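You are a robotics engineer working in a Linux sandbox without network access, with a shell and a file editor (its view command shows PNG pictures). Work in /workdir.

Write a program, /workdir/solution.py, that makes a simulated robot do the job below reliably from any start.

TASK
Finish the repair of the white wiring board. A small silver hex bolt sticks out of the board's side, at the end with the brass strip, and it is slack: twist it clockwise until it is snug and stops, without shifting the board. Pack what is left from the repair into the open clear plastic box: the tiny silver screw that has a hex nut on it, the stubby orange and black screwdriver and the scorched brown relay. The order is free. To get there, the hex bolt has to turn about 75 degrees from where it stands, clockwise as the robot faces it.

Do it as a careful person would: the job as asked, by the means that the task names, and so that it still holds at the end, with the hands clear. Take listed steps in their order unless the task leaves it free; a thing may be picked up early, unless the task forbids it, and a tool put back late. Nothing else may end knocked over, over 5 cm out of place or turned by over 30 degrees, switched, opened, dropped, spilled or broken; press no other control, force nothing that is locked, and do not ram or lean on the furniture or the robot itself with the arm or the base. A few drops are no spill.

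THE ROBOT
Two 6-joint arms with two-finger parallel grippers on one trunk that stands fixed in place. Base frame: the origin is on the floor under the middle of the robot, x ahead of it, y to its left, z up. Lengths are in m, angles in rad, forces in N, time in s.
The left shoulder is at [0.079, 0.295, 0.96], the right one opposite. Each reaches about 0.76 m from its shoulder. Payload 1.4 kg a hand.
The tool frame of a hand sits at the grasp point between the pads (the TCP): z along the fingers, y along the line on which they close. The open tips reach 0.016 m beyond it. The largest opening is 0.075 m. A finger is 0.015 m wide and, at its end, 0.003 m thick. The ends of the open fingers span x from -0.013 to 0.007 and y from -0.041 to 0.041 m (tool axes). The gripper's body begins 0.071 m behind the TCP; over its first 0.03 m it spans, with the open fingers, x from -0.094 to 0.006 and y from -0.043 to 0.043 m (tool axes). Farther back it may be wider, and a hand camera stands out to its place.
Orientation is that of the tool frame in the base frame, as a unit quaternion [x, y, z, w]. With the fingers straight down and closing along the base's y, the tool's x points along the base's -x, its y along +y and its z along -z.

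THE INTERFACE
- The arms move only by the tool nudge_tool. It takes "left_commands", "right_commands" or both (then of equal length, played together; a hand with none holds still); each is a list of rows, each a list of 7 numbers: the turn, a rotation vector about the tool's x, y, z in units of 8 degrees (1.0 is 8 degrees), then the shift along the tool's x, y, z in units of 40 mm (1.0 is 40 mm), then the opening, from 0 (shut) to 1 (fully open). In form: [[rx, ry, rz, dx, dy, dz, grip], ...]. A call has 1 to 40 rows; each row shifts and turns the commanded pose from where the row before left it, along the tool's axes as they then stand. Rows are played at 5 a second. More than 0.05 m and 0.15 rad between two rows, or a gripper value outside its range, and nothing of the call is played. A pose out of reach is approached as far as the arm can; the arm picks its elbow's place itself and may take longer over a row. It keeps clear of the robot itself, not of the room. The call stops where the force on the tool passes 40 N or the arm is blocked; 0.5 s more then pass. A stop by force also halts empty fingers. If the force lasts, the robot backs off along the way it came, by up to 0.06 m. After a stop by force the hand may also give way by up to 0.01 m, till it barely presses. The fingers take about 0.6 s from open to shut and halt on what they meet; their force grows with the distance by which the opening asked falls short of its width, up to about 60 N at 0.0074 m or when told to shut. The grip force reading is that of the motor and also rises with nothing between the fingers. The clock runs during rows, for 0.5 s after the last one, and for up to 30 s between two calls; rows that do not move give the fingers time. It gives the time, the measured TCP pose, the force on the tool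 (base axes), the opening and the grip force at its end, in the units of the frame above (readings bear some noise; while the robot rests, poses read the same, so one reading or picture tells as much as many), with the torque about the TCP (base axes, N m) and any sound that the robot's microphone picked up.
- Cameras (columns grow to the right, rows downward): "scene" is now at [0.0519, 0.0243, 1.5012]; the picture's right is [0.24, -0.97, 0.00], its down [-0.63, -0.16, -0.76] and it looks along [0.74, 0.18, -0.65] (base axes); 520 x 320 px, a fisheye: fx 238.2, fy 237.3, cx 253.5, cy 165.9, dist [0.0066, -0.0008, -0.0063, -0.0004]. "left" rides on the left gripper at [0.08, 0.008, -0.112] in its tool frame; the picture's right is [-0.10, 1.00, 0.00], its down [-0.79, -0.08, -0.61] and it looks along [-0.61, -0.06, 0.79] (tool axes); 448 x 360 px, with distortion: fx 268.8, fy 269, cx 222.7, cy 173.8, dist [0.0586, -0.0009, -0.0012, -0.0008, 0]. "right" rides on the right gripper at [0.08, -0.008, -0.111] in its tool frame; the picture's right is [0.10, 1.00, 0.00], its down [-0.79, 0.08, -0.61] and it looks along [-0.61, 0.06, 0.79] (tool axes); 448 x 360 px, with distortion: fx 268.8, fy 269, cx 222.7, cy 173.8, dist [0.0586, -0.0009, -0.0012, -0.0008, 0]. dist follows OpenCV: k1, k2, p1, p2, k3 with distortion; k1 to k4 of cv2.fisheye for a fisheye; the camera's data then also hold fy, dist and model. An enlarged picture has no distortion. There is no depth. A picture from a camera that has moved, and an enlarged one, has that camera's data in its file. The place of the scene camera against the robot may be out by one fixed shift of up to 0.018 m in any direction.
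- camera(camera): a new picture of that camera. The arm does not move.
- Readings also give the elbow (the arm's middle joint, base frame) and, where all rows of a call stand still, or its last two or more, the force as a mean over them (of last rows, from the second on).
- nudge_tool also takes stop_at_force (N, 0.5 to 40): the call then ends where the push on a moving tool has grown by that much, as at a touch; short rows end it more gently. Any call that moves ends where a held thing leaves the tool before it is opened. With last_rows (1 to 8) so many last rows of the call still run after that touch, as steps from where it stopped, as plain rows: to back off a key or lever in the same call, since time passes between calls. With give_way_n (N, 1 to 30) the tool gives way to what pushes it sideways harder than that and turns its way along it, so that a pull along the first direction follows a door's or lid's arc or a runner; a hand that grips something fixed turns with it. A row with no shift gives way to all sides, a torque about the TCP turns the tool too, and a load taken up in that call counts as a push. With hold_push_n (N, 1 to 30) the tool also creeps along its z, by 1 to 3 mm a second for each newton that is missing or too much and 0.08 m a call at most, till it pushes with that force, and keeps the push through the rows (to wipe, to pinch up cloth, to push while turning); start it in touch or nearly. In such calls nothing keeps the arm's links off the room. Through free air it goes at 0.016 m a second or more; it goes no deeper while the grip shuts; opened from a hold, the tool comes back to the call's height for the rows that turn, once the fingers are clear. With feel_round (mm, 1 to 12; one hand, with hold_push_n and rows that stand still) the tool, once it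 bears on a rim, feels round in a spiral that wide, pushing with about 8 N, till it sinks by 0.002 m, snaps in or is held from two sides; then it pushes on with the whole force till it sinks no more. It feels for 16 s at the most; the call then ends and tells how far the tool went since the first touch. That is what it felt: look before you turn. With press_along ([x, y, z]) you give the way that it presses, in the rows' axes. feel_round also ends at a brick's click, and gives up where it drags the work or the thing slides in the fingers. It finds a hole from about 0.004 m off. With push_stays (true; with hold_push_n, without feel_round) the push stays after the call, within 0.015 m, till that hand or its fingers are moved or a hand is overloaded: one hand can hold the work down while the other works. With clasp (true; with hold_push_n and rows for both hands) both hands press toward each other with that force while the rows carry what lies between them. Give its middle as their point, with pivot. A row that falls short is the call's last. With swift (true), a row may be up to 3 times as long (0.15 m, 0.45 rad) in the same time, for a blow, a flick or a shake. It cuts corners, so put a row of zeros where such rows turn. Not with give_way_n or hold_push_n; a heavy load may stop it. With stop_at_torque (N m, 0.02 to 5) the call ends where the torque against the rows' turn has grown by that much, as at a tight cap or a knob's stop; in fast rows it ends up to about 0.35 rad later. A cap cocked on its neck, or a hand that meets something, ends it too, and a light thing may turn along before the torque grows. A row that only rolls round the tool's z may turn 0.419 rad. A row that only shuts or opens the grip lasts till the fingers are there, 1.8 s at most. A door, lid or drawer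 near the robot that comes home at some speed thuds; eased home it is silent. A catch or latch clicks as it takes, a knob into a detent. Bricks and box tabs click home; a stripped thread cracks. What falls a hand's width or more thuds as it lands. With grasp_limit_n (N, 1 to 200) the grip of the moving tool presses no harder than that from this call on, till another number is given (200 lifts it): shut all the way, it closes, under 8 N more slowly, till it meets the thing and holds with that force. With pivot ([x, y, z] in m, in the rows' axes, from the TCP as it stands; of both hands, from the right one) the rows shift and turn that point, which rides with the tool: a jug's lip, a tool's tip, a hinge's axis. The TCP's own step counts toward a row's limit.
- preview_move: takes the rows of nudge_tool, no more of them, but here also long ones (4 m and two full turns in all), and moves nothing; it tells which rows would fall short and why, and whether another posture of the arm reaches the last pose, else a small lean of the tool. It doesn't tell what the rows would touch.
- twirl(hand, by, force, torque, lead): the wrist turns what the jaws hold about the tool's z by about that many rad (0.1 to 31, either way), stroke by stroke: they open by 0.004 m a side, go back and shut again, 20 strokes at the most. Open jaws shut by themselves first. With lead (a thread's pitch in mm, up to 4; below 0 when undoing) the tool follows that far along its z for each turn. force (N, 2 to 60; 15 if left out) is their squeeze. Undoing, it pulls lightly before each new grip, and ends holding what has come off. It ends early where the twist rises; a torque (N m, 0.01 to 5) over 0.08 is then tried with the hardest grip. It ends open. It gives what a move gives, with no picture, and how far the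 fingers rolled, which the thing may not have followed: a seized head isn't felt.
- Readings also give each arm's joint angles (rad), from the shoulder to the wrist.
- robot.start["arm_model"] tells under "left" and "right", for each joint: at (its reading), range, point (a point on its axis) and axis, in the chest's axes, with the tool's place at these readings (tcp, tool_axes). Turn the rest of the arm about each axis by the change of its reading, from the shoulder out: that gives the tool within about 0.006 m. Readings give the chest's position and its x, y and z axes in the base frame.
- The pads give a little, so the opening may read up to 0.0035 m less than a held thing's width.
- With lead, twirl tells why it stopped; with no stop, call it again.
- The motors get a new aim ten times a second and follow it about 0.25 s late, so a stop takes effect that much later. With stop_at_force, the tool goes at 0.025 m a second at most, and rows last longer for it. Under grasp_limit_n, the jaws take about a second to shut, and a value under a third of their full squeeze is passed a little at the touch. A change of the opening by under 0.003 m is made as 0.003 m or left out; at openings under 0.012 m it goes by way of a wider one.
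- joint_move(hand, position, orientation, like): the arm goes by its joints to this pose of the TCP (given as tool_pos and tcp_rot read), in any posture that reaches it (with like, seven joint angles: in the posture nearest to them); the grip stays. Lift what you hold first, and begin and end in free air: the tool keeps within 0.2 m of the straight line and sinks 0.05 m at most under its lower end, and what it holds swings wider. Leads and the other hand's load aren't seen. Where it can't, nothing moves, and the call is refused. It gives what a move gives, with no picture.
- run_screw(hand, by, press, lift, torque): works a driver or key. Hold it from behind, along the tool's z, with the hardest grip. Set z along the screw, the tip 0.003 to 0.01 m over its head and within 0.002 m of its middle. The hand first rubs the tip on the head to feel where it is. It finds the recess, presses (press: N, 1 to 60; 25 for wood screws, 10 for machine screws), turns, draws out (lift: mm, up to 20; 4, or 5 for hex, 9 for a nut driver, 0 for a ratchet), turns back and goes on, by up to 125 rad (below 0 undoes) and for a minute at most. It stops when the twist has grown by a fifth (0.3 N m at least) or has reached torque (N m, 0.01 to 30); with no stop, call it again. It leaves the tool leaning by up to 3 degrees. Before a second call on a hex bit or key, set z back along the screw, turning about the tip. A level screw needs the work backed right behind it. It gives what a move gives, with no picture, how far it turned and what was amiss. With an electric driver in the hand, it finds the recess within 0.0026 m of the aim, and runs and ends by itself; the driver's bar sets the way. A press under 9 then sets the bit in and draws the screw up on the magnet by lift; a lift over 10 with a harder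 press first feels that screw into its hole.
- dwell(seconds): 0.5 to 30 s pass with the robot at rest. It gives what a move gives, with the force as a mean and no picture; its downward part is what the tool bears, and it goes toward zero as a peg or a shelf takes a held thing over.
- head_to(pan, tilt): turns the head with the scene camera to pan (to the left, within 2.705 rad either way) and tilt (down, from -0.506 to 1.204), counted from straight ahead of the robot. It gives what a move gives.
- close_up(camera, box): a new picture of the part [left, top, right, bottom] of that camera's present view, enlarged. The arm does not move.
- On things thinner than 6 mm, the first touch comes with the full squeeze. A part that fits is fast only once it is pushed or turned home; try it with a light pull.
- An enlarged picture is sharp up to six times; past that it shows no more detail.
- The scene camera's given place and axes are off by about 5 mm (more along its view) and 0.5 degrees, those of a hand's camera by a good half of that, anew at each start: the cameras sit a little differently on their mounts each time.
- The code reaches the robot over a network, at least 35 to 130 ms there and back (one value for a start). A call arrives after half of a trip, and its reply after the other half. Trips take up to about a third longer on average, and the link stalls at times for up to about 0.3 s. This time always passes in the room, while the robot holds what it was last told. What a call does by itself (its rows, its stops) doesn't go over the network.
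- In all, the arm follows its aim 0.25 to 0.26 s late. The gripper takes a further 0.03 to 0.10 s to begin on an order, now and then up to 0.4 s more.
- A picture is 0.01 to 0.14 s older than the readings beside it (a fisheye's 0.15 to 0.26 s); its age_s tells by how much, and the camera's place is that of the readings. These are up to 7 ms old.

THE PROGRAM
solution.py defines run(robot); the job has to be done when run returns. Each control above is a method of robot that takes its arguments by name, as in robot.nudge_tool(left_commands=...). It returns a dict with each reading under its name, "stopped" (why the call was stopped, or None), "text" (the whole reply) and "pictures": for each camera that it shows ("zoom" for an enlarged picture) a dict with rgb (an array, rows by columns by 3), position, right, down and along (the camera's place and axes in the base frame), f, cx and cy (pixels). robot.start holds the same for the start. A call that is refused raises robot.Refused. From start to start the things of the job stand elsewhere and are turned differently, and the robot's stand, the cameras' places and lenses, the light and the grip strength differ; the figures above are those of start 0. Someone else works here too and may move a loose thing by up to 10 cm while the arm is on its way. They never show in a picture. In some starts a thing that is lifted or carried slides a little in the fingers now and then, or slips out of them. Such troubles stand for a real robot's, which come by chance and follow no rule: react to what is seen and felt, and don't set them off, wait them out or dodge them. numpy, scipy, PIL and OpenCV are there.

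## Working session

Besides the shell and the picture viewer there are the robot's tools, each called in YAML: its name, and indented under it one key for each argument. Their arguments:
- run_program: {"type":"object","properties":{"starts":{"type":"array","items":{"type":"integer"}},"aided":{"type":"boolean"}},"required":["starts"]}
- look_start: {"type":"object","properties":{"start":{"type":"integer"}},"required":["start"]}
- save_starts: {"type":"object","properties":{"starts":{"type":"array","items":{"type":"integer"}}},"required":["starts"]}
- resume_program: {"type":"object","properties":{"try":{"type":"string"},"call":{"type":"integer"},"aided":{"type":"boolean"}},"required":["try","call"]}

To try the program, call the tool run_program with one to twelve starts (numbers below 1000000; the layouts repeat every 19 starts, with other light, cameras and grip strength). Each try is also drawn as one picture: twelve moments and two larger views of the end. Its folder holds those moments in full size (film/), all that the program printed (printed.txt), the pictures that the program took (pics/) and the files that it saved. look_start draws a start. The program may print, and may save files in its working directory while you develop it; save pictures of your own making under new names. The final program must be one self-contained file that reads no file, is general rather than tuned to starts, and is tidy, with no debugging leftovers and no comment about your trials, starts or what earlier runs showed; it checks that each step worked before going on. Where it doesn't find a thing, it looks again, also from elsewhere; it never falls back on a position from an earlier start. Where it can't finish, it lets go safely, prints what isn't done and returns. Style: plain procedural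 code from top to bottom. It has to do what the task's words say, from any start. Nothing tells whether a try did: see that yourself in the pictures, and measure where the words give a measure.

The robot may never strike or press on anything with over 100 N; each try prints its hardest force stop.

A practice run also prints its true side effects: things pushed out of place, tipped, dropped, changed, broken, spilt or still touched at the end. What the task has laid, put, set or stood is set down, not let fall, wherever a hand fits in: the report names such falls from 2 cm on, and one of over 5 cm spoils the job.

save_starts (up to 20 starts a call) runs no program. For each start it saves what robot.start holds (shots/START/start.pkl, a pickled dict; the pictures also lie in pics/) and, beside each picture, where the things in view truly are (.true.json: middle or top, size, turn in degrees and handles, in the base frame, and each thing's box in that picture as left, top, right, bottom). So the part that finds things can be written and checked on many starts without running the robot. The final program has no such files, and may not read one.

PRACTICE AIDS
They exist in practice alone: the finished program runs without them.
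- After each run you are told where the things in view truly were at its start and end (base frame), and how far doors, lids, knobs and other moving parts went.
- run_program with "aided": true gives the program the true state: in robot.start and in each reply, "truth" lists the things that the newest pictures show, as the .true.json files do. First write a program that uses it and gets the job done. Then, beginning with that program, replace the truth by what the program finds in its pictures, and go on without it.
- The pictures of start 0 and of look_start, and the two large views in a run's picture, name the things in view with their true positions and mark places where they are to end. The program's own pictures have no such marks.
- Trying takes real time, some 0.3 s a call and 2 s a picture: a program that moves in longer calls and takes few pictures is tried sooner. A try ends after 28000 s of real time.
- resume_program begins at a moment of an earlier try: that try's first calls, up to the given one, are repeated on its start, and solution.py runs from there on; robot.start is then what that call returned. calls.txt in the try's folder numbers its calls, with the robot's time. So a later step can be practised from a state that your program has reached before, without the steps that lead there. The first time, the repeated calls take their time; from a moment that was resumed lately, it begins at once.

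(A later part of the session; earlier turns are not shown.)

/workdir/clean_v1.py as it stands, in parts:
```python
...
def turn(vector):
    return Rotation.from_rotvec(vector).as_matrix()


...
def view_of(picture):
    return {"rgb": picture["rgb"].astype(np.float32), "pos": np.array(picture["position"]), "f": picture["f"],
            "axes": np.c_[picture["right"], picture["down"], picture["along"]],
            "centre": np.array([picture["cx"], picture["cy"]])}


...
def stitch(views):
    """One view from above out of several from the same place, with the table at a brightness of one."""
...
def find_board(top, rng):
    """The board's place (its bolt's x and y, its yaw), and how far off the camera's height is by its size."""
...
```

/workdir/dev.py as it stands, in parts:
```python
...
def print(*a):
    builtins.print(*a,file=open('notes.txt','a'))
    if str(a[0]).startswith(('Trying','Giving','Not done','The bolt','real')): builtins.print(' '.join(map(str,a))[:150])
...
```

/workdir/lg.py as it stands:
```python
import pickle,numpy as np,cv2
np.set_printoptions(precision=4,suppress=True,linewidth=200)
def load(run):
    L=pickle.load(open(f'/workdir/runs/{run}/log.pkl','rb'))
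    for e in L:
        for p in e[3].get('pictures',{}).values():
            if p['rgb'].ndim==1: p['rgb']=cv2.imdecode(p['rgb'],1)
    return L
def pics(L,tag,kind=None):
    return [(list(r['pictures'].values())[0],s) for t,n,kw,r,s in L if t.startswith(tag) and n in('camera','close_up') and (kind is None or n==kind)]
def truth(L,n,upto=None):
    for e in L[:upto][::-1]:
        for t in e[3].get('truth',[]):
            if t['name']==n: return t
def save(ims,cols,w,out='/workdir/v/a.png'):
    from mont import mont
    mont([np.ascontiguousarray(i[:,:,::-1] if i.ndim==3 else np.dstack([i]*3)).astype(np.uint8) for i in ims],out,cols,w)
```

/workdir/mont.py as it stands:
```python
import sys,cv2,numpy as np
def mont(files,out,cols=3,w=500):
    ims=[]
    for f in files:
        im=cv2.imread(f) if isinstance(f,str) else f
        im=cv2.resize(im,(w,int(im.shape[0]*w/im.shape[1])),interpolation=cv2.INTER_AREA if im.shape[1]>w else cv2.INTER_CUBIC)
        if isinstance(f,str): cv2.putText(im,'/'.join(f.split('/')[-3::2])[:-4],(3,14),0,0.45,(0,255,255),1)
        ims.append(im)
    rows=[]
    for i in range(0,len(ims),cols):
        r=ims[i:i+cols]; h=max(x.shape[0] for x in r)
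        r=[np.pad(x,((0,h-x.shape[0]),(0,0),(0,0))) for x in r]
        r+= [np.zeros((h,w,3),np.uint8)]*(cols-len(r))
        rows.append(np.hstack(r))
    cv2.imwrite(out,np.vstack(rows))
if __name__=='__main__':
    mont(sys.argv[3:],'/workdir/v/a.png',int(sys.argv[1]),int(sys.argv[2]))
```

```bash
cd /workdir && cat dev.py mk.sh; cat p6b_do.py
```

```text
# ---- dev wrapper
import pickle, time
BOLT=__BOLT__
LOG=[];TAG=[''];TIMES={}
import builtins
def print(*a):
    builtins.print(*a,file=open('notes.txt','a'))
    if str(a[0]).startswith(('Trying','Giving','Not done','The bolt','real')): builtins.print(' '.join(map(str,a))[:150])
def note(*a): a[0]=='way' and a[1]<3 or a[0] in('board','screwdriver','relay','screw','view') or print(*[np.round(x).astype(int) if isinstance(x,np.ndarray) else round(float(x),2) if isinstance(x,(float,np.floating)) else x for x in a])
B0=[]
def note_bolt(job,swing,flats,stroke,gain,turned,offset):
    R=turn(job['board'][1]*UP);b=truth('hex bolt')
    if b: B0.append(np.array(b['centre']))
    print('sw %.0f fl %.0f st %.0f gain %.1f sum %.1f off'%tuple(np.degrees([swing,flats%SIXTH,stroke,gain,turned])),(offset@R*1000).round(1),*((b['now'],((B0[-1]-B0[0])@R*1000).round()) if b else ()))
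def note_rehearsal(job,offsets,errors,aside):
    R=turn(job['board'][1]*UP);print('  reh',*[(x@R*1000).round(1) for x in (*offsets,errors[0]-errors[1])],round(aside*1000,1))
NM={'screwdriver':'stubby screwdriver','relay':'scorched relay','screw':'spare screw with nut'}
SHOTS=[];VERB=[1]
def _pic(top): return np.clip(top['rgb']**0.8*62,0,255).astype(np.uint8)*np.where(top['seen'],1,0.55)[...,None]
def note_survey(job,top):
    _keep('survey',job,top,None)
    o=_pic(top).astype(np.uint8).copy()
    for P in [laid(p,t['place'][None])[0] for t in job['things'].values() for p,_ in t['shape']]+[laid(rim_points(0),np.r_[job['box'][0][:2],job['box'][1]][None])[0]]:
        cv2.polylines(o,[cv2.convexHull((project(top,P)*16).astype(np.int32))],True,(0,255,0),1,cv2.LINE_AA,4)
    c=project(top,(job['box'][0]+job['board'][0]+0.2*heading(job['board'][1]))/2+0.18*heading(job['board'][1]+1.57))
    cv2.imwrite('survey%02d.jpg'%len(LOG),o[::-1,::-1,::-1]);SHOTS.append(cv2.resize(cv2.getRectSubPix(o,(560,560),tuple(map(float,c))),(300,300),interpolation=cv2.INTER_AREA)[::-1,::-1])
TOPS=[]
def _keep(kind,job,top,x):
    import copy
    TOPS.append((kind,len(LOG)-1,{**top,'rgb':cv2.imencode('.png',np.clip(np.round(np.log(top['rgb']+0.25)*64+89),0,255).astype(np.uint8))[1],'seen':np.packbits(top['seen'])},copy.deepcopy({k:job[k] for k in('board','box','things','packed','error','eye','held') if k in job}),x))
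MOVES=[]
def note_move(job,hand,goal,wanted,now,lead):
    at=read_pose(job,hand);MOVES.append((len(LOG)-1,hand,at[0]-goal,wanted-now,lead,joints_of(hand,*at)[0]-wanted))
def note_sight(job,top,shape,place,likeness,was=None):
    _keep('sight',job,top,(shape,None if place is None else place.copy(),likeness));note(' saw',likeness,*([(place-was)*[1000,1000,57.3]] if was is not None and place is not None else []))
    o=_pic(top).astype(np.uint8).copy();c=project(top,true_pose(job,'left')[0]*[1,1,0]+[0,0,0.72])
    if place is not None:
        for p,_ in shape:
            P=project(top,laid(p,place[None])[0]);cv2.polylines(o,[cv2.convexHull((P*16).astype(np.int32))],True,(0,255,0),1,cv2.LINE_AA,4);c=P.mean(0)
    o=cv2.getRectSubPix(o,(300,300),tuple(map(float,c)))[::-1,::-1].copy();cv2.putText(o,'%d: %.2f'%(len(LOG),likeness),(3,15),0,0.5,(255,255,0));SHOTS.append(o)
def note_screw(job,view,shape,place,all):
    note(' screw fit',np.array(all)*100);c=project(view,np.r_[place[:2],TABLE+.006])
    a=cv2.resize(cv2.getRectSubPix((view['rgb']*np.where(view['seen'],1,.5)[...,None]).astype(np.uint8),(150,150),tuple(map(float,c))),(300,300),interpolation=cv2.INTER_CUBIC)
    for p,_ in shape: cv2.polylines(a,[cv2.convexHull((((project(view,laid(p,place[None])[0])-c)*2+149.5)*16).astype(np.int32))],True,(0,255,0),1,cv2.LINE_AA,4)
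    SHOTS.append(a)
def note_packed(job,top,name,thing):
    _keep('packed',job,top,name);was=out_of_box(job,job['packed'][name])
    if thing: note_sight(job,top,thing['shape'],thing['place'],thing['likeness'],was['place'])
    else: note_sight(job,top,was['shape'],was['place'],0.0)
def note_truth(job,name,pos,axes):
    P,A=true_pose(job,'left');print('  at',((P-pos)*1000).round(1),np.degrees(turn_vector(A@axes.T)).round(),job['reply']['left_force'],job['reply']['left_grip_width'],'#%d'%len(LOG))
def tag(t): TAG[0]=t
class Rec:
    def __init__(s,r): s.r=r;s.start=r.start;s.Refused=r.Refused;s.last=r.start;LOG.append(('start','start',{},r.start,None))
    def __getattr__(s,n):
        def f(**kw):
            t=time.time();r=getattr(s.r,n)(**kw);TIMES[n]=TIMES.get(n,0)+time.time()-t;r['real']=time.time()-t
            if 'left_tool_pos' in r: s.last=r
            LOG.append((TAG[0],n,kw,{k:{c:{**p,'rgb':cv2.imencode('.jpg',p['rgb'],[1,96])[1]} for c,p in v.items() if kw.get('camera')!='scene'} if k=='pictures' else v for k,v in r.items() if k!='text' or n=='preview_move' or r['stopped']},{k:v for k,v in s.last.items() if k not in('pictures','text','truth','arm_model')}));return r
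        return f
def truth(n):
    for e in LOG[::-1]:
        for t in e[3].get('truth',[]):
            if t['name']==n: return t
np.set_printoptions(precision=4,suppress=True,linewidth=200)
_run=run
def run(robot):
    t=time.time()
    try: _run(Rec(robot))
    finally:
        if SHOTS: cv2.imwrite('shots.jpg',np.vstack([np.hstack((SHOTS+[SHOTS[0]*0]*6)[i:i+6]) for i in range(0,len(SHOTS),6)])[...,::-1])
        pickle.dump(LOG,open('log.pkl','wb'));pickle.dump(TOPS,open('tops.pkl','wb'));pickle.dump(MOVES,open('moves.pkl','wb'));print('real s',round(time.time()-t),{k[:5]:round(v) for k,v in TIMES.items()})
B=True; P=True; [ "$1" = nobolt ] && B=False; [ "$1" = nopack ] && P=False
cat p1_base.py p2_plan.py p3_pic.py p4_bolt_see.py p5_see.py p5b_things.py p6_pack.py p6b_do.py p7_bolt.py p8_run.py dev.py | sed "s/__BOLT__/$B;PACK=$P/" > solution.py; python3 chk.py solution.py


# ---------------------------------------------------------------- packing

def look_down(job, doubt, heights=(TABLE + SCREW_MIDDLE,)):
    """The left hand's view from above on level planes, after measuring by the table where the hand is."""
    view = look(job, "left")
    view = locate(job, "left", view, doubt) or view
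    return [from_above(job, "left", view, height) for height in heights]


def plan_view(job, spots, weights, liked=None):
    """A pose, if possible near a liked one, from which the left camera shows the spots; and how well it shows each."""
    eye, blocks = job["eye"]["left"], known_blocks(job)
    points = np.r_[finger_points(job["reply"]["left_grip_width"]), body_points("left"), job["load"]["left"]]
    free = blur(np.pad(~hidden(job, "left", posed(eye, *true_pose(job, "left")))[20:-20, 20:-20], 20), 10)

    def shown(pos, axes):
        at = (pos + axes @ eye["pos"])[:, None]
        distance = np.linalg.norm(spots - at, axis=-1)
        sharp = np.clip(((at - spots)[..., 2] / distance - 0.45) / 0.2, 0, 1) * np.clip(4 - distance / 0.09, 0, 1)
        return sample(free, project(eye, (spots - pos[:, None]) @ axes)) * sharp * ~behind_plate(job, "left", at, spots)

    def cost(rows):
        pos, axes = rows[:, :3], attitude(*rows[:, 3:].T)
        gap = room_distance(job, "left", placed(points, pos, axes), blocks)
        total = arm_cost(job, "left", pos, axes) + 4 * shortfall(gap, 0.04) - shown(pos, axes) @ weights / weights.sum()
        if liked:
            total += 10 * ((pos - liked[0]) ** 2).sum(1) + 0.3 * ((axes - liked[1]) ** 2).sum((1, 2))
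        return 1 + total

    x, y, _ = np.average(spots, 0, weights)
    bounds = [(x - 0.25, x + 0.25), (y - 0.25, y + 0.25), (TABLE + 0.06, TABLE + 0.24),
              (-2.8, 3.6), (-0.7, 1.0), (-0.6, 0.6)]
    row = min((evolve(cost, bounds, job["rng"]) for _ in range(3)), key=lambda plan: plan[1])[0]
    pos, axes = row[:3], attitude(*row[3:])
    note('view', row * [1000, 1000, 1000, 57.3, 57.3, 57.3], shown(pos[None], axes[None])[0] @ weights / weights.sum())
    return pos, axes, shown(pos[None], axes[None])[0]


def go_to_see(job, spots, pos, axes, again):
    """Goes near a pose to where the left camera shows the spots; when looking again, from somewhere else."""
    aside = job["rng"].uniform(-0.035, 0.035, 3) * again
    travel(job, "left", *plan_view(job, spots, np.ones(len(spots)), (pos + aside, axes))[:2], step=0.025)


def share_seen(top, points, place):
    return sample(top["seen"].astype(np.float32), project(top, laid(points, place[None]))).mean()


def sight_thing(job, name, close):
    """Checks in the hand's picture that a thing is still there, and corrects its place if it shows well enough."""
    thing, grip = job["things"][name], GRIPS[name]
    top, reach = look_down(job, 0.005 if close else 0.012)[0], 0.01 if close else 0.022
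    span = np.array([reach, reach, 4.0 if name == "screw" and not close else 0.3])
    if name == "screw":
        seen = fit_screw(job, thing["place"], reach, [thing["shape"]] if close else SHAPES[name])
    else:
        place, likeness = fit_shape(top, looks_of(top), thing["shape"], thing["place"], span, job["rng"], 900)
        seen = {"shape": thing["shape"], "place": place, "likeness": likeness}
    note_sight(job, top, seen["shape"], seen["place"], seen["likeness"], thing["place"])
    within = np.abs((seen["place"] - thing["place"]) / span).max() < 0.9
    if within and seen["likeness"] > grip["clear" if close else "found"]:
        thing.update(seen)
    elif not close or seen["likeness"] < grip["there"] * share_seen(top, points_of(thing["shape"]), seen["place"]):
        job["disproved"].append(thing["place"])
        raise Failed("the %s does not show where it was" % name)


def sight_box(job, whole):
    """Corrects the box's place by its rim: with the whole box in view, or from close above it.

    Where the rim does not show, the head is asked again, but not for ever: a steeply tilted hand sees little of it.
    """
    error, (centre, yaw) = job["error"]["left"], job["box"]
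    top, floor = look_down(job, 0.01 if whole else 0.004, (TABLE + BOX_HEIGHT, TABLE + SCREW_MIDDLE))
    expected = np.append(centre[:2], yaw)
    if whole:
        near = np.linalg.norm((spots_of(top, TABLE + BOX_HEIGHT) - centre)[..., :2], axis=-1) < 0.12
        place, likeness = find_box(top, near, job["rng"])
    else:
        place, likeness = fit_rim(top, [expected], np.array([0.008, 0.008, 0.02]), job["rng"])
    place[2] = wrapped(place[2], np.pi, yaw - np.pi / 2)
    note_sight(job, top, [(rim_points(0), 0)], place, likeness, expected)
    if likeness > (0.2 if whole else 0.27) and np.abs((place - expected) / [0.02, 0.02, 0.2]).max() < 1:
        job["box"] = np.append(place[:2], TABLE), place[2]
        return floor
    job["error"]["left"] = error
    unconfirmed = whole or likeness < 0.22 * share_seen(top, rim_points(0.0), place)
    if unconfirmed and job["held"]["doubts"] < (4 if whole else 1):
        job["held"]["doubts"] += 1
        raise Failed("the rim of the box does not show where it was")
    return floor


def sight_packed(job, top):
    """Corrects the places of the larger things that lie in the box."""
    inside = block_distance(spots_of(top, TABLE + SCREW_MIDDLE), box_block(job)) < 0
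    for name in [name for name in job["packed"] if name != "screw"]:
        thing = find_solid(top, name, inside, job["rng"])
        note_packed(job, top, name, thing)
        if thing and thing["likeness"] > GRIPS[name]["clear"]:
            job["packed"][name] = into_box(job, thing)


def lower(job, pos, axes, heights=(0.0,)):
    """Goes gently down by stages to a true pose, eases off if something stops the hand; gives the height left."""
    friction = max(0.009, 0.02 * np.linalg.norm((pos - shoulder("left"))[:2]))
    for height in heights:
        for _ in range(2):
            move(job, "left", pos + UP * height, axes, tries=1, step=0.008)
            short = true_pose(job, "left")[0] - pos - UP * height
            if np.linalg.norm(short) < 0.0025 or short[2] > friction:
                break
        if short[2] > 0.004:
            steer(job, "left", [read_pose(job, "left")], 0.008)
        if short[2] > 0.006:
            break
    return height + short[2]


def centre_fingers(job, pos):
    """Shifts the hand along its closing line onto a true place, so that both fingers will touch at once."""
    for _ in range(6):
        at, axes = true_pose(job, "left")
        aside = (pos - at) @ axes[:, 1]
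        if abs(aside) < 0.0009:
            break
        command, command_axes = job["command"]["left"]
        steer(job, "left", [(command + aside * axes[:, 1], command_axes)], 0.008, rest=4)


def holds(job, name):
    low, high = GRIPS[name]["widths"]
    return job["opening"]["left"] == 0 and low < job["reply"]["left_grip_width"] < high


def pick_up(job, name, row):
    """Goes down to a thing in two stages with a look at each, grips it and lifts it."""
    thing = job["things"][name]

    def pose(lift=None):
        pos, axes = (value[0] for value in grasp_of(name, thing, row)[:2])
        return pos if lift is None else hover_over(job, pos, axes, lift), axes

    set_opening(job, "left", 0.06)
    surroundings = cuboid((-0.02, 0.02), (-0.02, 0.02), [0] * 9)
    outline = laid(np.r_[points_of(thing["shape"]), surroundings], thing["place"][None])[0]
    go_to_see(job, outline, *pose(HIGH), again=job["tries"][name] > 1)
    sight_thing(job, name, False)
    job["packed"].pop(name, None)
    if name == "screw" and thing["shape"] is not UPRIGHT_SCREW:
        row = min(plan_grasp(job, name), (row, HOPELESS), key=lambda plan: plan[1])[0]
    opening = grasp_of(name, thing, row)[3][0] + SLACK
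    travel(job, "left", *pose(LOW), step=0.02)
    try:
        sight_thing(job, name, True)
        set_opening(job, "left", opening)
        pos, axes = pose()
        move(job, "left", pos + 0.025 * UP, axes, within=0.002, tries=2, step=0.012)
        if lower(job, pos, axes) > 0.009:
            raise Failed("the fingers have met something beside the %s" % name)
        centre_fingers(job, pos)
        note_truth(job, name, *pose())
        width = set_opening(job, "left", 0.0, grasp_limit_n=GRIPS[name]["force"])
        note('grip', width * 1000)
        if not holds(job, name) or width < THIN_GRIP and job["tries"][name] < 3:
            raise Failed("the fingers have no firm hold of the %s" % name)
        job["load"]["left"] = grasp_of(name, thing, row)[2][0]
        job["held"] = {**job["things"].pop(name), "name": name, "pose": pose(), "doubts": 0}
    finally:
        if not job["held"]:
            set_opening(job, "left", opening)
        move(job, "left", *pose(HIGH), tries=1, step=0.015)


def let_go(job):
    """Opens the fingers just enough to be free of what they hold."""
    set_opening(job, "left", job["reply"]["left_grip_width"] + RELEASE_GAP + 0.002)
    job["robot"].dwell(seconds=0.5)
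    job["load"]["left"], job["held"], job["snags"] = NO_LOAD, None, []


def put_in_box(job):
    """Carries the held thing over the box, looks at the rim, and sets the thing down on the box's floor."""
    held, load = job["held"], job["load"]["left"]
    name, grip_axes = held["name"], held["pose"][1]
    row = plan_release(job, name, grip_axes)

    def pose(above):
        pos, axes = (value[0] for value in release_of(job, load, grip_axes, row))
        return over_box(job, load, pos, axes) if above else pos, axes

    rim = laid(rim_points(0.0), np.append(job["box"][0][:2], job["box"][1])[None])[0]
    go_to_see(job, rim, *pose(True), again=held["doubts"] > 0)
    sight_packed(job, sight_box(job, True))
    row = plan_release(job, name, grip_axes, row)
    travel(job, "left", *pose(True), step=0.02)
    sight_box(job, False)
    pos, axes = pose(False)
    try:
        move(job, "left", pos + UP * (BOX_HEIGHT + 0.01 - row[0, 2]), axes, within=0.002, step=0.012)
        short = lower(job, pos, axes, (0.028, 0.014, 0.0))
        note_truth(job, name, pos, axes)
        if short > 0.008 and short + row[0, 2] > (0.018 if len(job["snags"]) < 3 else 0.04):
            job["snags"].append(row[0, :2])
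            raise Failed("the hand does not get down to the floor of the box")
        if not holds(job, name):
            raise Failed("the %s has slipped from the fingers" % name)
        let_go(job)
        note_truth(job, name, pos, axes)
        along = axes @ grip_axes.T @ heading(held["place"][2])
        job["packed"][name] = into_box(job, {**held, "place": np.append(pos[:2], np.arctan2(along[1], along[0]))})
    finally:
        move(job, "left", *pose(True), tries=1, step=0.012)


def put_back(job):
    """Sets the held thing down where it was picked up."""
    pos, axes = job["held"]["pose"]
    travel(job, "left", pos + UP * HIGH, axes)
    lower(job, pos, axes, (0.04, 0.02, 0.002))
    let_go(job)
    move(job, "left", pos + UP * HIGH, axes, tries=1)


def look_for(job, name):
    """Searches with the hand's camera: where the thing was lost, where the head cannot see, then all round."""
    spots = np.c_[np.mgrid[0.08:0.8:0.02, -0.3:0.85:0.02].reshape(2, -1).T]
    spots = np.insert(spots, 2, TABLE, 1)
    spots = spots[work_area(job, spots) & (np.linalg.norm(spots - job["box"][0], axis=1) < THINGS_RANGE)]
    near_box, near_loss = (np.exp(-(np.linalg.norm(spots - place, axis=1) / 0.13) ** 2)
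                           for place in (job["box"][0], job["lost"].get(name, np.inf)))
    shaded = job["shaded"][map_cells(spots)]
    weights = (0.01 + near_box) * (0.01 + shaded) + near_loss * (0.3 + shaded)
    set_opening(job, "left", FULL_OPENING)
    for _ in range(7):
        pos, axes, shown = plan_view(job, spots, weights)
        weights *= 1 - 0.97 * shown
        travel(job, "left", pos, axes)
        top = look_down(job, 0.012)[0]
        thing = find_thing(job, top, name)
        note_sight(job, top, *((thing["shape"], thing["place"], thing["likeness"]) if thing else (None, None, 0)))
        if thing:
            return thing
    raise Failed("the %s is nowhere to be seen" % name)


def unpacked(job):
    return [name for name in SHAPES if name not in job["packed"] or name in job["things"]]


def pick_next(job, names):
    """Picks up the first of these things that is easy to get at, or else the easiest; doubts the head after misses."""
    trusted = [name for name in names if name in job["things"] and job["tries"][name] % 4 != 3]
    if not trusted:
        trusted = names[:1]
        job["tries"][names[0]] += 1
        job["things"][names[0]] = look_for(job, names[0])
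        sort_things(job)
        chart(job)
    plans = {}
    for name in filter(job["things"].__contains__, trusted):
        plans[name] = plan_grasp(job, name)
        note('grasp plan', name, plans[name][0][0] * [1, 57.3, 57.3, 57.3, 1000, 1000], plans[name][1])
        if plans[name][1] < 3.5:
            break
    if plans:
        name = min(plans, key=lambda name: plans[name][1])
        job["tries"][name] += 1
        if plans[name][1] > HOPELESS:
            raise Failed("the hand cannot get at the %s" % name)
        job["lost"][name] = np.append(job["things"][name]["place"][:2], TABLE)
        pick_up(job, name, plans[name][0])


def pack_things(job):
    """Packs one thing after another, with a fresh survey before each and after the last."""
    for _ in range(30):
        try:
            park(job, "left")
            survey(job)
            names = [name for name in unpacked(job) if job["tries"][name] < 9]
            if not job["held"] and not names:
                break
            if not job["held"]:
                pick_next(job, sorted(names, key=lambda name: job["tries"][name] // 2))
            if job["held"]:
                put_in_box(job)
        except (Failed, job["robot"].Refused) as trouble:
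            print("Trying again, as", trouble)
            job["reply"] = job["robot"].dwell(seconds=1.5)
            if job["held"] and not holds(job, job["held"]["name"]):
                job["lost"][job["held"]["name"]] = true_pose(job, "left")[0] * [1, 1, 0] + TABLE * UP
                job["load"]["left"], job["held"] = NO_LOAD, None
    if job["held"]:
        put_back(job)
    park(job, "left")
```

```bash
cd /workdir
R=runs/024_start305/pics; python3 mont.py 3 440 $R/048_zoom.png $R/022_zoom.png $R/055_zoom.png $R/036_zoom.png $R/026_zoom.png $R/059_zoom.png
```

```text
(no output)
```

View /workdir/v/a.png

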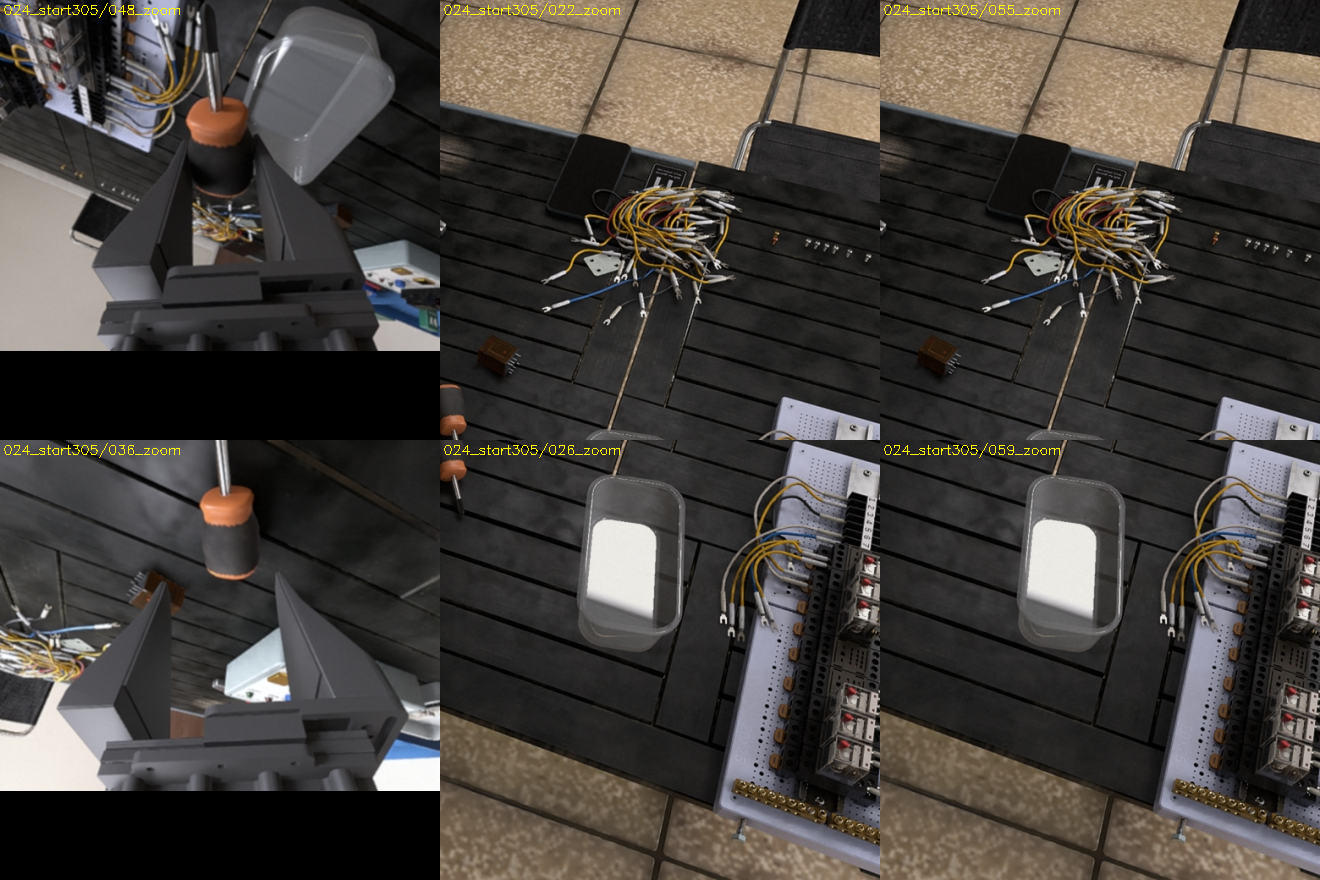

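```bash
cd /workdir && cat endbox.py; cat > surveys.py <<'E'
"""groups of 8 head pictures of a run as views"""
import glob,json,cv2,numpy as np
def groups(run):
    out=[];cur=[]
    for j in sorted(glob.glob('runs/%s/pics/*_zoom.json'%run),key=lambda p:int(p.split('/')[-1].split('_')[0])):
        d=json.load(open(j))
        if d['position'][2]>1.3:
            cur.append(j)
            if len(cur)==8: out.append(cur);cur=[]
    return out
def pic(j):
    d=json.load(open(j));d['rgb']=cv2.imread(j[:-4]+'png')[...,::-1];return d
E
cat runs/024_start304/pics/020_zoom.json; python3 - <<'E'
import sys;sys.path.insert(0,'/workdir')
from surveys import *
import clean_v1 as S
G=groups('024_start304');print([g[0][-13:] for g in G])
rng=np.random.default_rng(0);lift=None
for g in G:
    V=[S.view_of(pic(j)) for j in g]
    if lift is None: lift=S.find_board(S.stitch(V),rng)[1]
    top=S.stitch([{**v,'pos':v['pos']+lift*S.UP} for v in V])
    print([ (np.round(p*[1000,1000,57.3],1),round(l*1000,1)) for p,l in (S.find_board(top,rng) for _ in range(3))])
a=pic(G[0][6])['rgb'];b=pic(G[-1][6])['rgb']
cv2.imwrite('v/a.png',np.hstack([a,b,cv2.absdiff(a,b)*2])[...,::-1])
E
```

```text
# crops of the box from the last scene tiles of each run
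import json,glob,sys,re,numpy as np,cv2
from lg import save
ims=[]
for arg in sys.argv[1:]:
    run,x,y=arg.split(',');P=np.array([float(x),float(y),0.72]);best=None
    fs=[f for f in sorted(glob.glob('runs/%s/pics/*_zoom.json'%run)) if json.load(open(f))['position'][2]>1.3][-8:]
    for f in fs:
        j=json.load(open(f));l=(P-j['position'])@np.c_[j['right'],j['down'],j['along']];p=l[:2]/l[2]*j['f']+[j['cx'],j['cy']]
        d=np.abs(p-260).max()
        if l[2]>0 and (best is None or d<best[0]): best=d,f,p
    im=cv2.imread(best[1][:-5]+'.png')[...,::-1];o=cv2.resize(cv2.getRectSubPix(np.ascontiguousarray(im),(280,280),tuple(map(float,np.clip(best[2],140,380)))),(400,400),interpolation=cv2.INTER_CUBIC)
    cv2.putText(o,run,(4,16),0,.55,(255,255,0));ims.append(o)
save(ims,min(4,len(ims)),400)
{"position": [0.0334, 0.0245, 1.4765], "right": [0.2949, -0.9555, 0.0], "down": [-0.7924, -0.2445, -0.5588], "along": [0.534, 0.1648, -0.8293], "f": 790.8, "cx": 771.6, "cy": 506.4, "age_s": 0.242}['020_zoom.json', '067_zoom.json', '112_zoom.json', '160_zoom.json', '170_zoom.json', '271_zoom.json']
[(array([ 314. , -152.8,   -0.8]), np.float64(-0.1)), (array([ 313.9, -152.7,   -0.8]), np.float64(-0.4)), (array([ 314. , -152.8,   -0.8]), np.float64(-0.2))]
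[(array([ 314. , -152.7,   -0.8]), np.float64(-0.3)), (array([ 314. , -152.7,   -0.8]), np.float64(-0.2)), (array([ 314. , -152.8,   -0.8]), np.float64(-0.1))]
[(array([ 313.9, -152.7,   -0.8]), np.float64(-0.3)), (array([ 313.9, -152.8,   -0.8]), np.float64(-0.2)), (array([ 313.9, -152.8,   -0.8]), np.float64(-0.2))]
[(array([ 313.9, -152.8,   -0.8]), np.float64(-0.2)), (array([ 313.9, -152.7,   -0.8]), np.float64(-0.4)), (array([ 313.8, -152.6,   -0.8]), np.float64(-0.5))]
[(array([ 314. , -152.8,   -0.8]), np.float64(-0.1)), (array([ 313.9, -152.7,   -0.8]), np.float64(-0.3)), (array([ 314. , -152.8,   -0.8]), np.float64(-0.1))]
[(array([ 312.9, -162.2,    0.6]), np.float64(-0.2)), (array([ 313. , -162.2,    0.6]), np.float64(-0.2)), (array([ 312.9, -162.3,    0.6]), np.float64(-0.2))]
```

View /workdir/v/a.png

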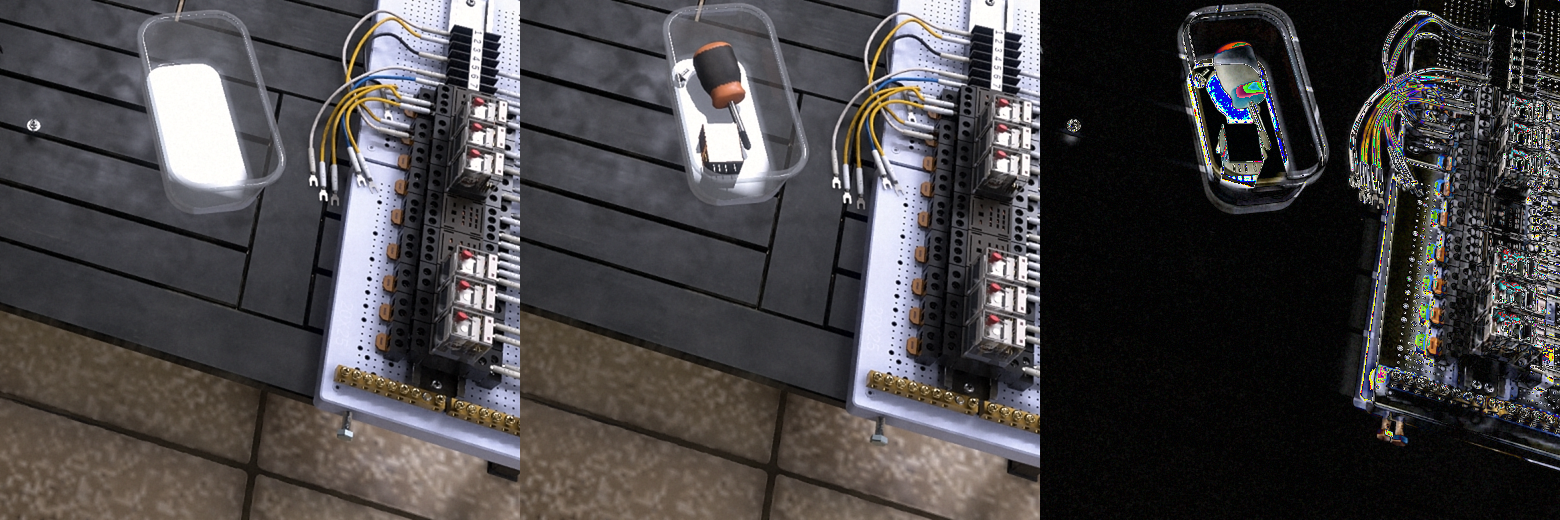

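```bash
cd /workdir && cat > boardshift.py <<'E'
# board and box shift between first and last survey of runs: python3 boardshift.py 024
import sys,glob,numpy as np
from surveys import *
import clean_v1 as S
for run in sorted(p[5:] for a in sys.argv[1:] for p in glob.glob('runs/%s*'%a)):
    G=groups(run)
    if len(G)<2: continue
    rng=np.random.default_rng(0);lift=None;P=[]
    for g in (G[0],G[-1]):
        V=[S.view_of(pic(j)) for j in g]
        if lift is None: lift=S.find_board(S.stitch(V),rng)[1]
        P.append(S.find_board(S.stitch([{**v,'pos':v['pos']+lift*S.UP} for v in V]),rng)[0])
    d=(P[1]-P[0])@S.turn(P[0][2]*S.UP)
    print(run,'layout',int(run.split('start')[1])%19,'board shift (along, left, deg)',np.round(d*[1000,1000,57.3],1),flush=True)
E
python3 boardshift.py 021 022 024; cat p7_bolt.py | sed -n 36,140p | grep -n note
```

```text
021_start200 layout 10 board shift (along, left, deg) [-0.3  0.2 -0. ]
021_start201 layout 11 board shift (along, left, deg) [-0.1 -0.  -0. ]
021_start202 layout 12 board shift (along, left, deg) [-0.7 -0.6  0.2]
021_start203 layout 13 board shift (along, left, deg) [ 0.1  0.2 -0. ]
021_start204 layout 14 board shift (along, left, deg) [ 0.1  0.6 -0.1]
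021_start205 layout 15 board shift (along, left, deg) [-0.1  0.   0. ]
021_start206 layout 16 board shift (along, left, deg) [-0.   0.1 -0. ]
021_start207 layout 17 board shift (along, left, deg) [-0.1 -0.4  0.1]
022_start208 layout 18 board shift (along, left, deg) [-0.4  0.4  0. ]
022_start209 layout 0 board shift (along, left, deg) [-0. -0.  0.]
022_start210 layout 1 board shift (along, left, deg) [-0.2 -0.6  0.1]
022_start211 layout 2 board shift (along, left, deg) [ 0.1 -0.   0. ]
022_start212 layout 3 board shift (along, left, deg) [-0.2  0.3 -0. ]
022_start213 layout 4 board shift (along, left, deg) [-0.1  1.  -0.2]
022_start214 layout 5 board shift (along, left, deg) [-0.   0.2 -0. ]
022_start215 layout 6 board shift (along, left, deg) [-0.5 -0.7  0.1]
022_start216 layout 7 board shift (along, left, deg) [ 0.1 -0.2  0. ]
022_start217 layout 8 board shift (along, left, deg) [-0.2 -0.3  0.1]
022_start218 layout 9 board shift (along, left, deg) [-0.2  0.2 -0. ]
022_start225 layout 16 board shift (along, left, deg) [-0.1 -0.1  0. ]
024_start300 layout 15 board shift (along, left, deg) [-0.1  0.2 -0. ]
024_start301 layout 16 board shift (along, left, deg) [-0.6  0.7 -0. ]
024_start302 layout 17 board shift (along, left, deg) [-0.1 -0.2  0.1]
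024_start303 layout 18 board shift (along, left, deg) [-0.   0.4 -0. ]
024_start304 layout 0 board shift (along, left, deg) [-1.  -9.4  1.5]
024_start305 layout 1 board shift (along, left, deg) [-0.3 -0.2  0.1]
024_start306 layout 2 board shift (along, left, deg) [ 0.4 -0.1 -0. ]
024_start307 layout 3 board shift (along, left, deg) [-0.2  0.  -0. ]
9:        (reach > 0.01 or sureness < 0.5 or np.linalg.norm(head - seen) > 0.006) and note('bolt seen', reach, (head - seen) * 1000, sureness)
52:        note_rehearsal(job, list(offsets.values()), [e[0] for e in errors.values()], aside)
81:        note_bolt(job, hand_on_bolt(job)[0], flats, stroke, gain, job["turned"], hand_on_bolt(job)[1])
```

```bash
cd /workdir && python3 - <<'E'
import glob,json,cv2,numpy as np
from lg import save
fs=[f for f in sorted(glob.glob('runs/024_start304/pics/*_zoom.json')) if 178<=int(f.split('/')[-1][:3])<271]
print(len(fs))
ims=[]
for f in fs:
    im=cv2.imread(f[:-4]+'png')[...,::-1].copy();cv2.putText(im,f.split('/')[-1][:3],(5,40),0,1.4,(255,255,0),3);ims.append(im)
save(ims,7,220)
E
```

```text
32
```

View /workdir/v/a.png

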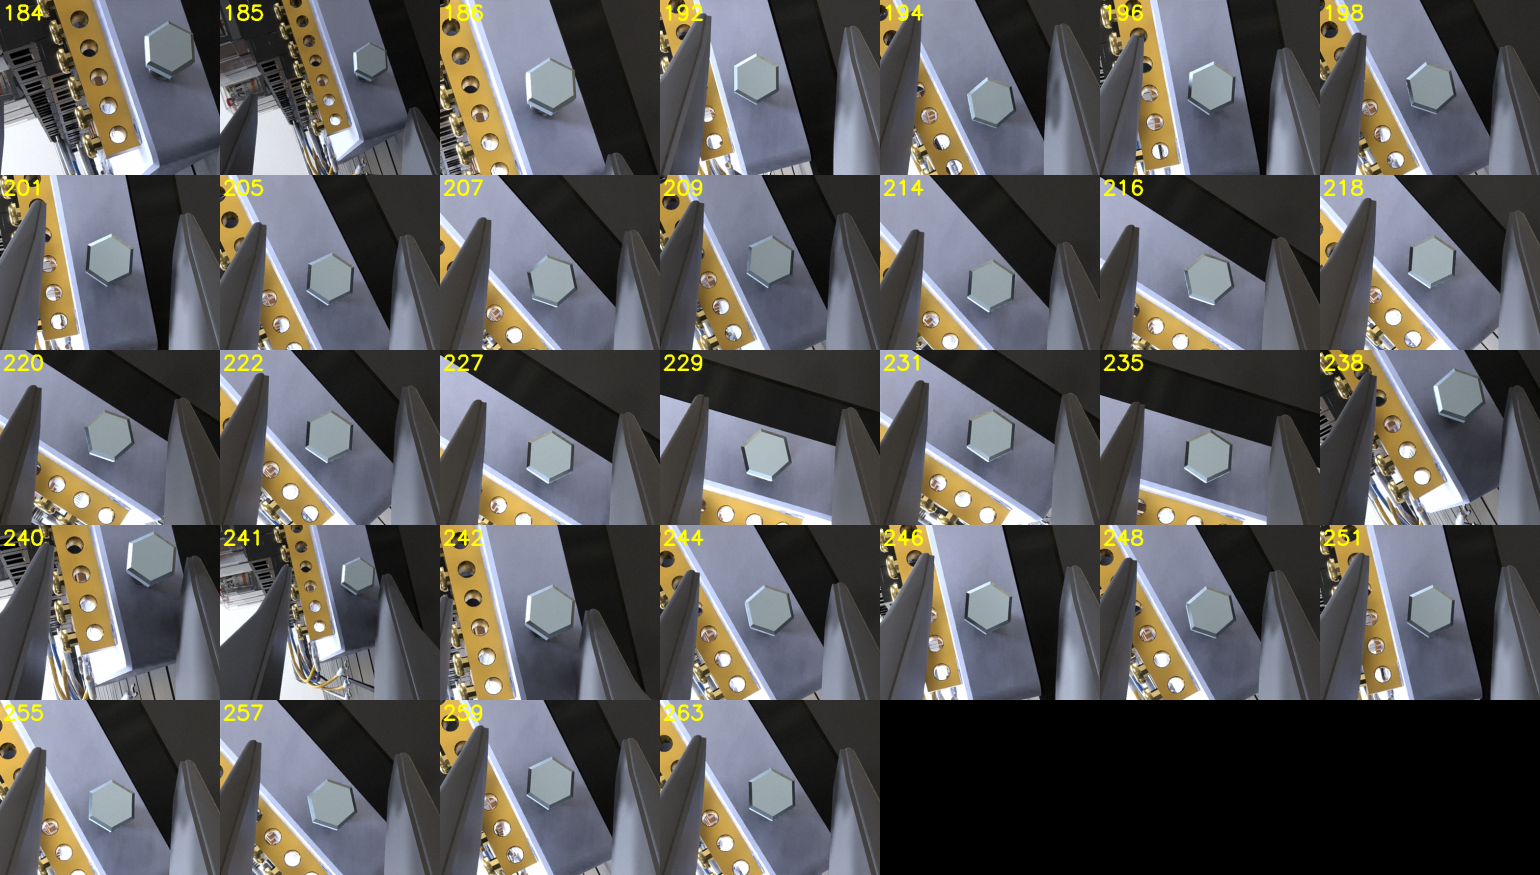

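```bash
cd /workdir && sh mk.sh; df -h . | tail -1
```

```text
unused ['NM', 'VERB', 'screw_shape', 'tag'] 1762 lines
/dev/vda        252G  4.7G   77G   6% /
```

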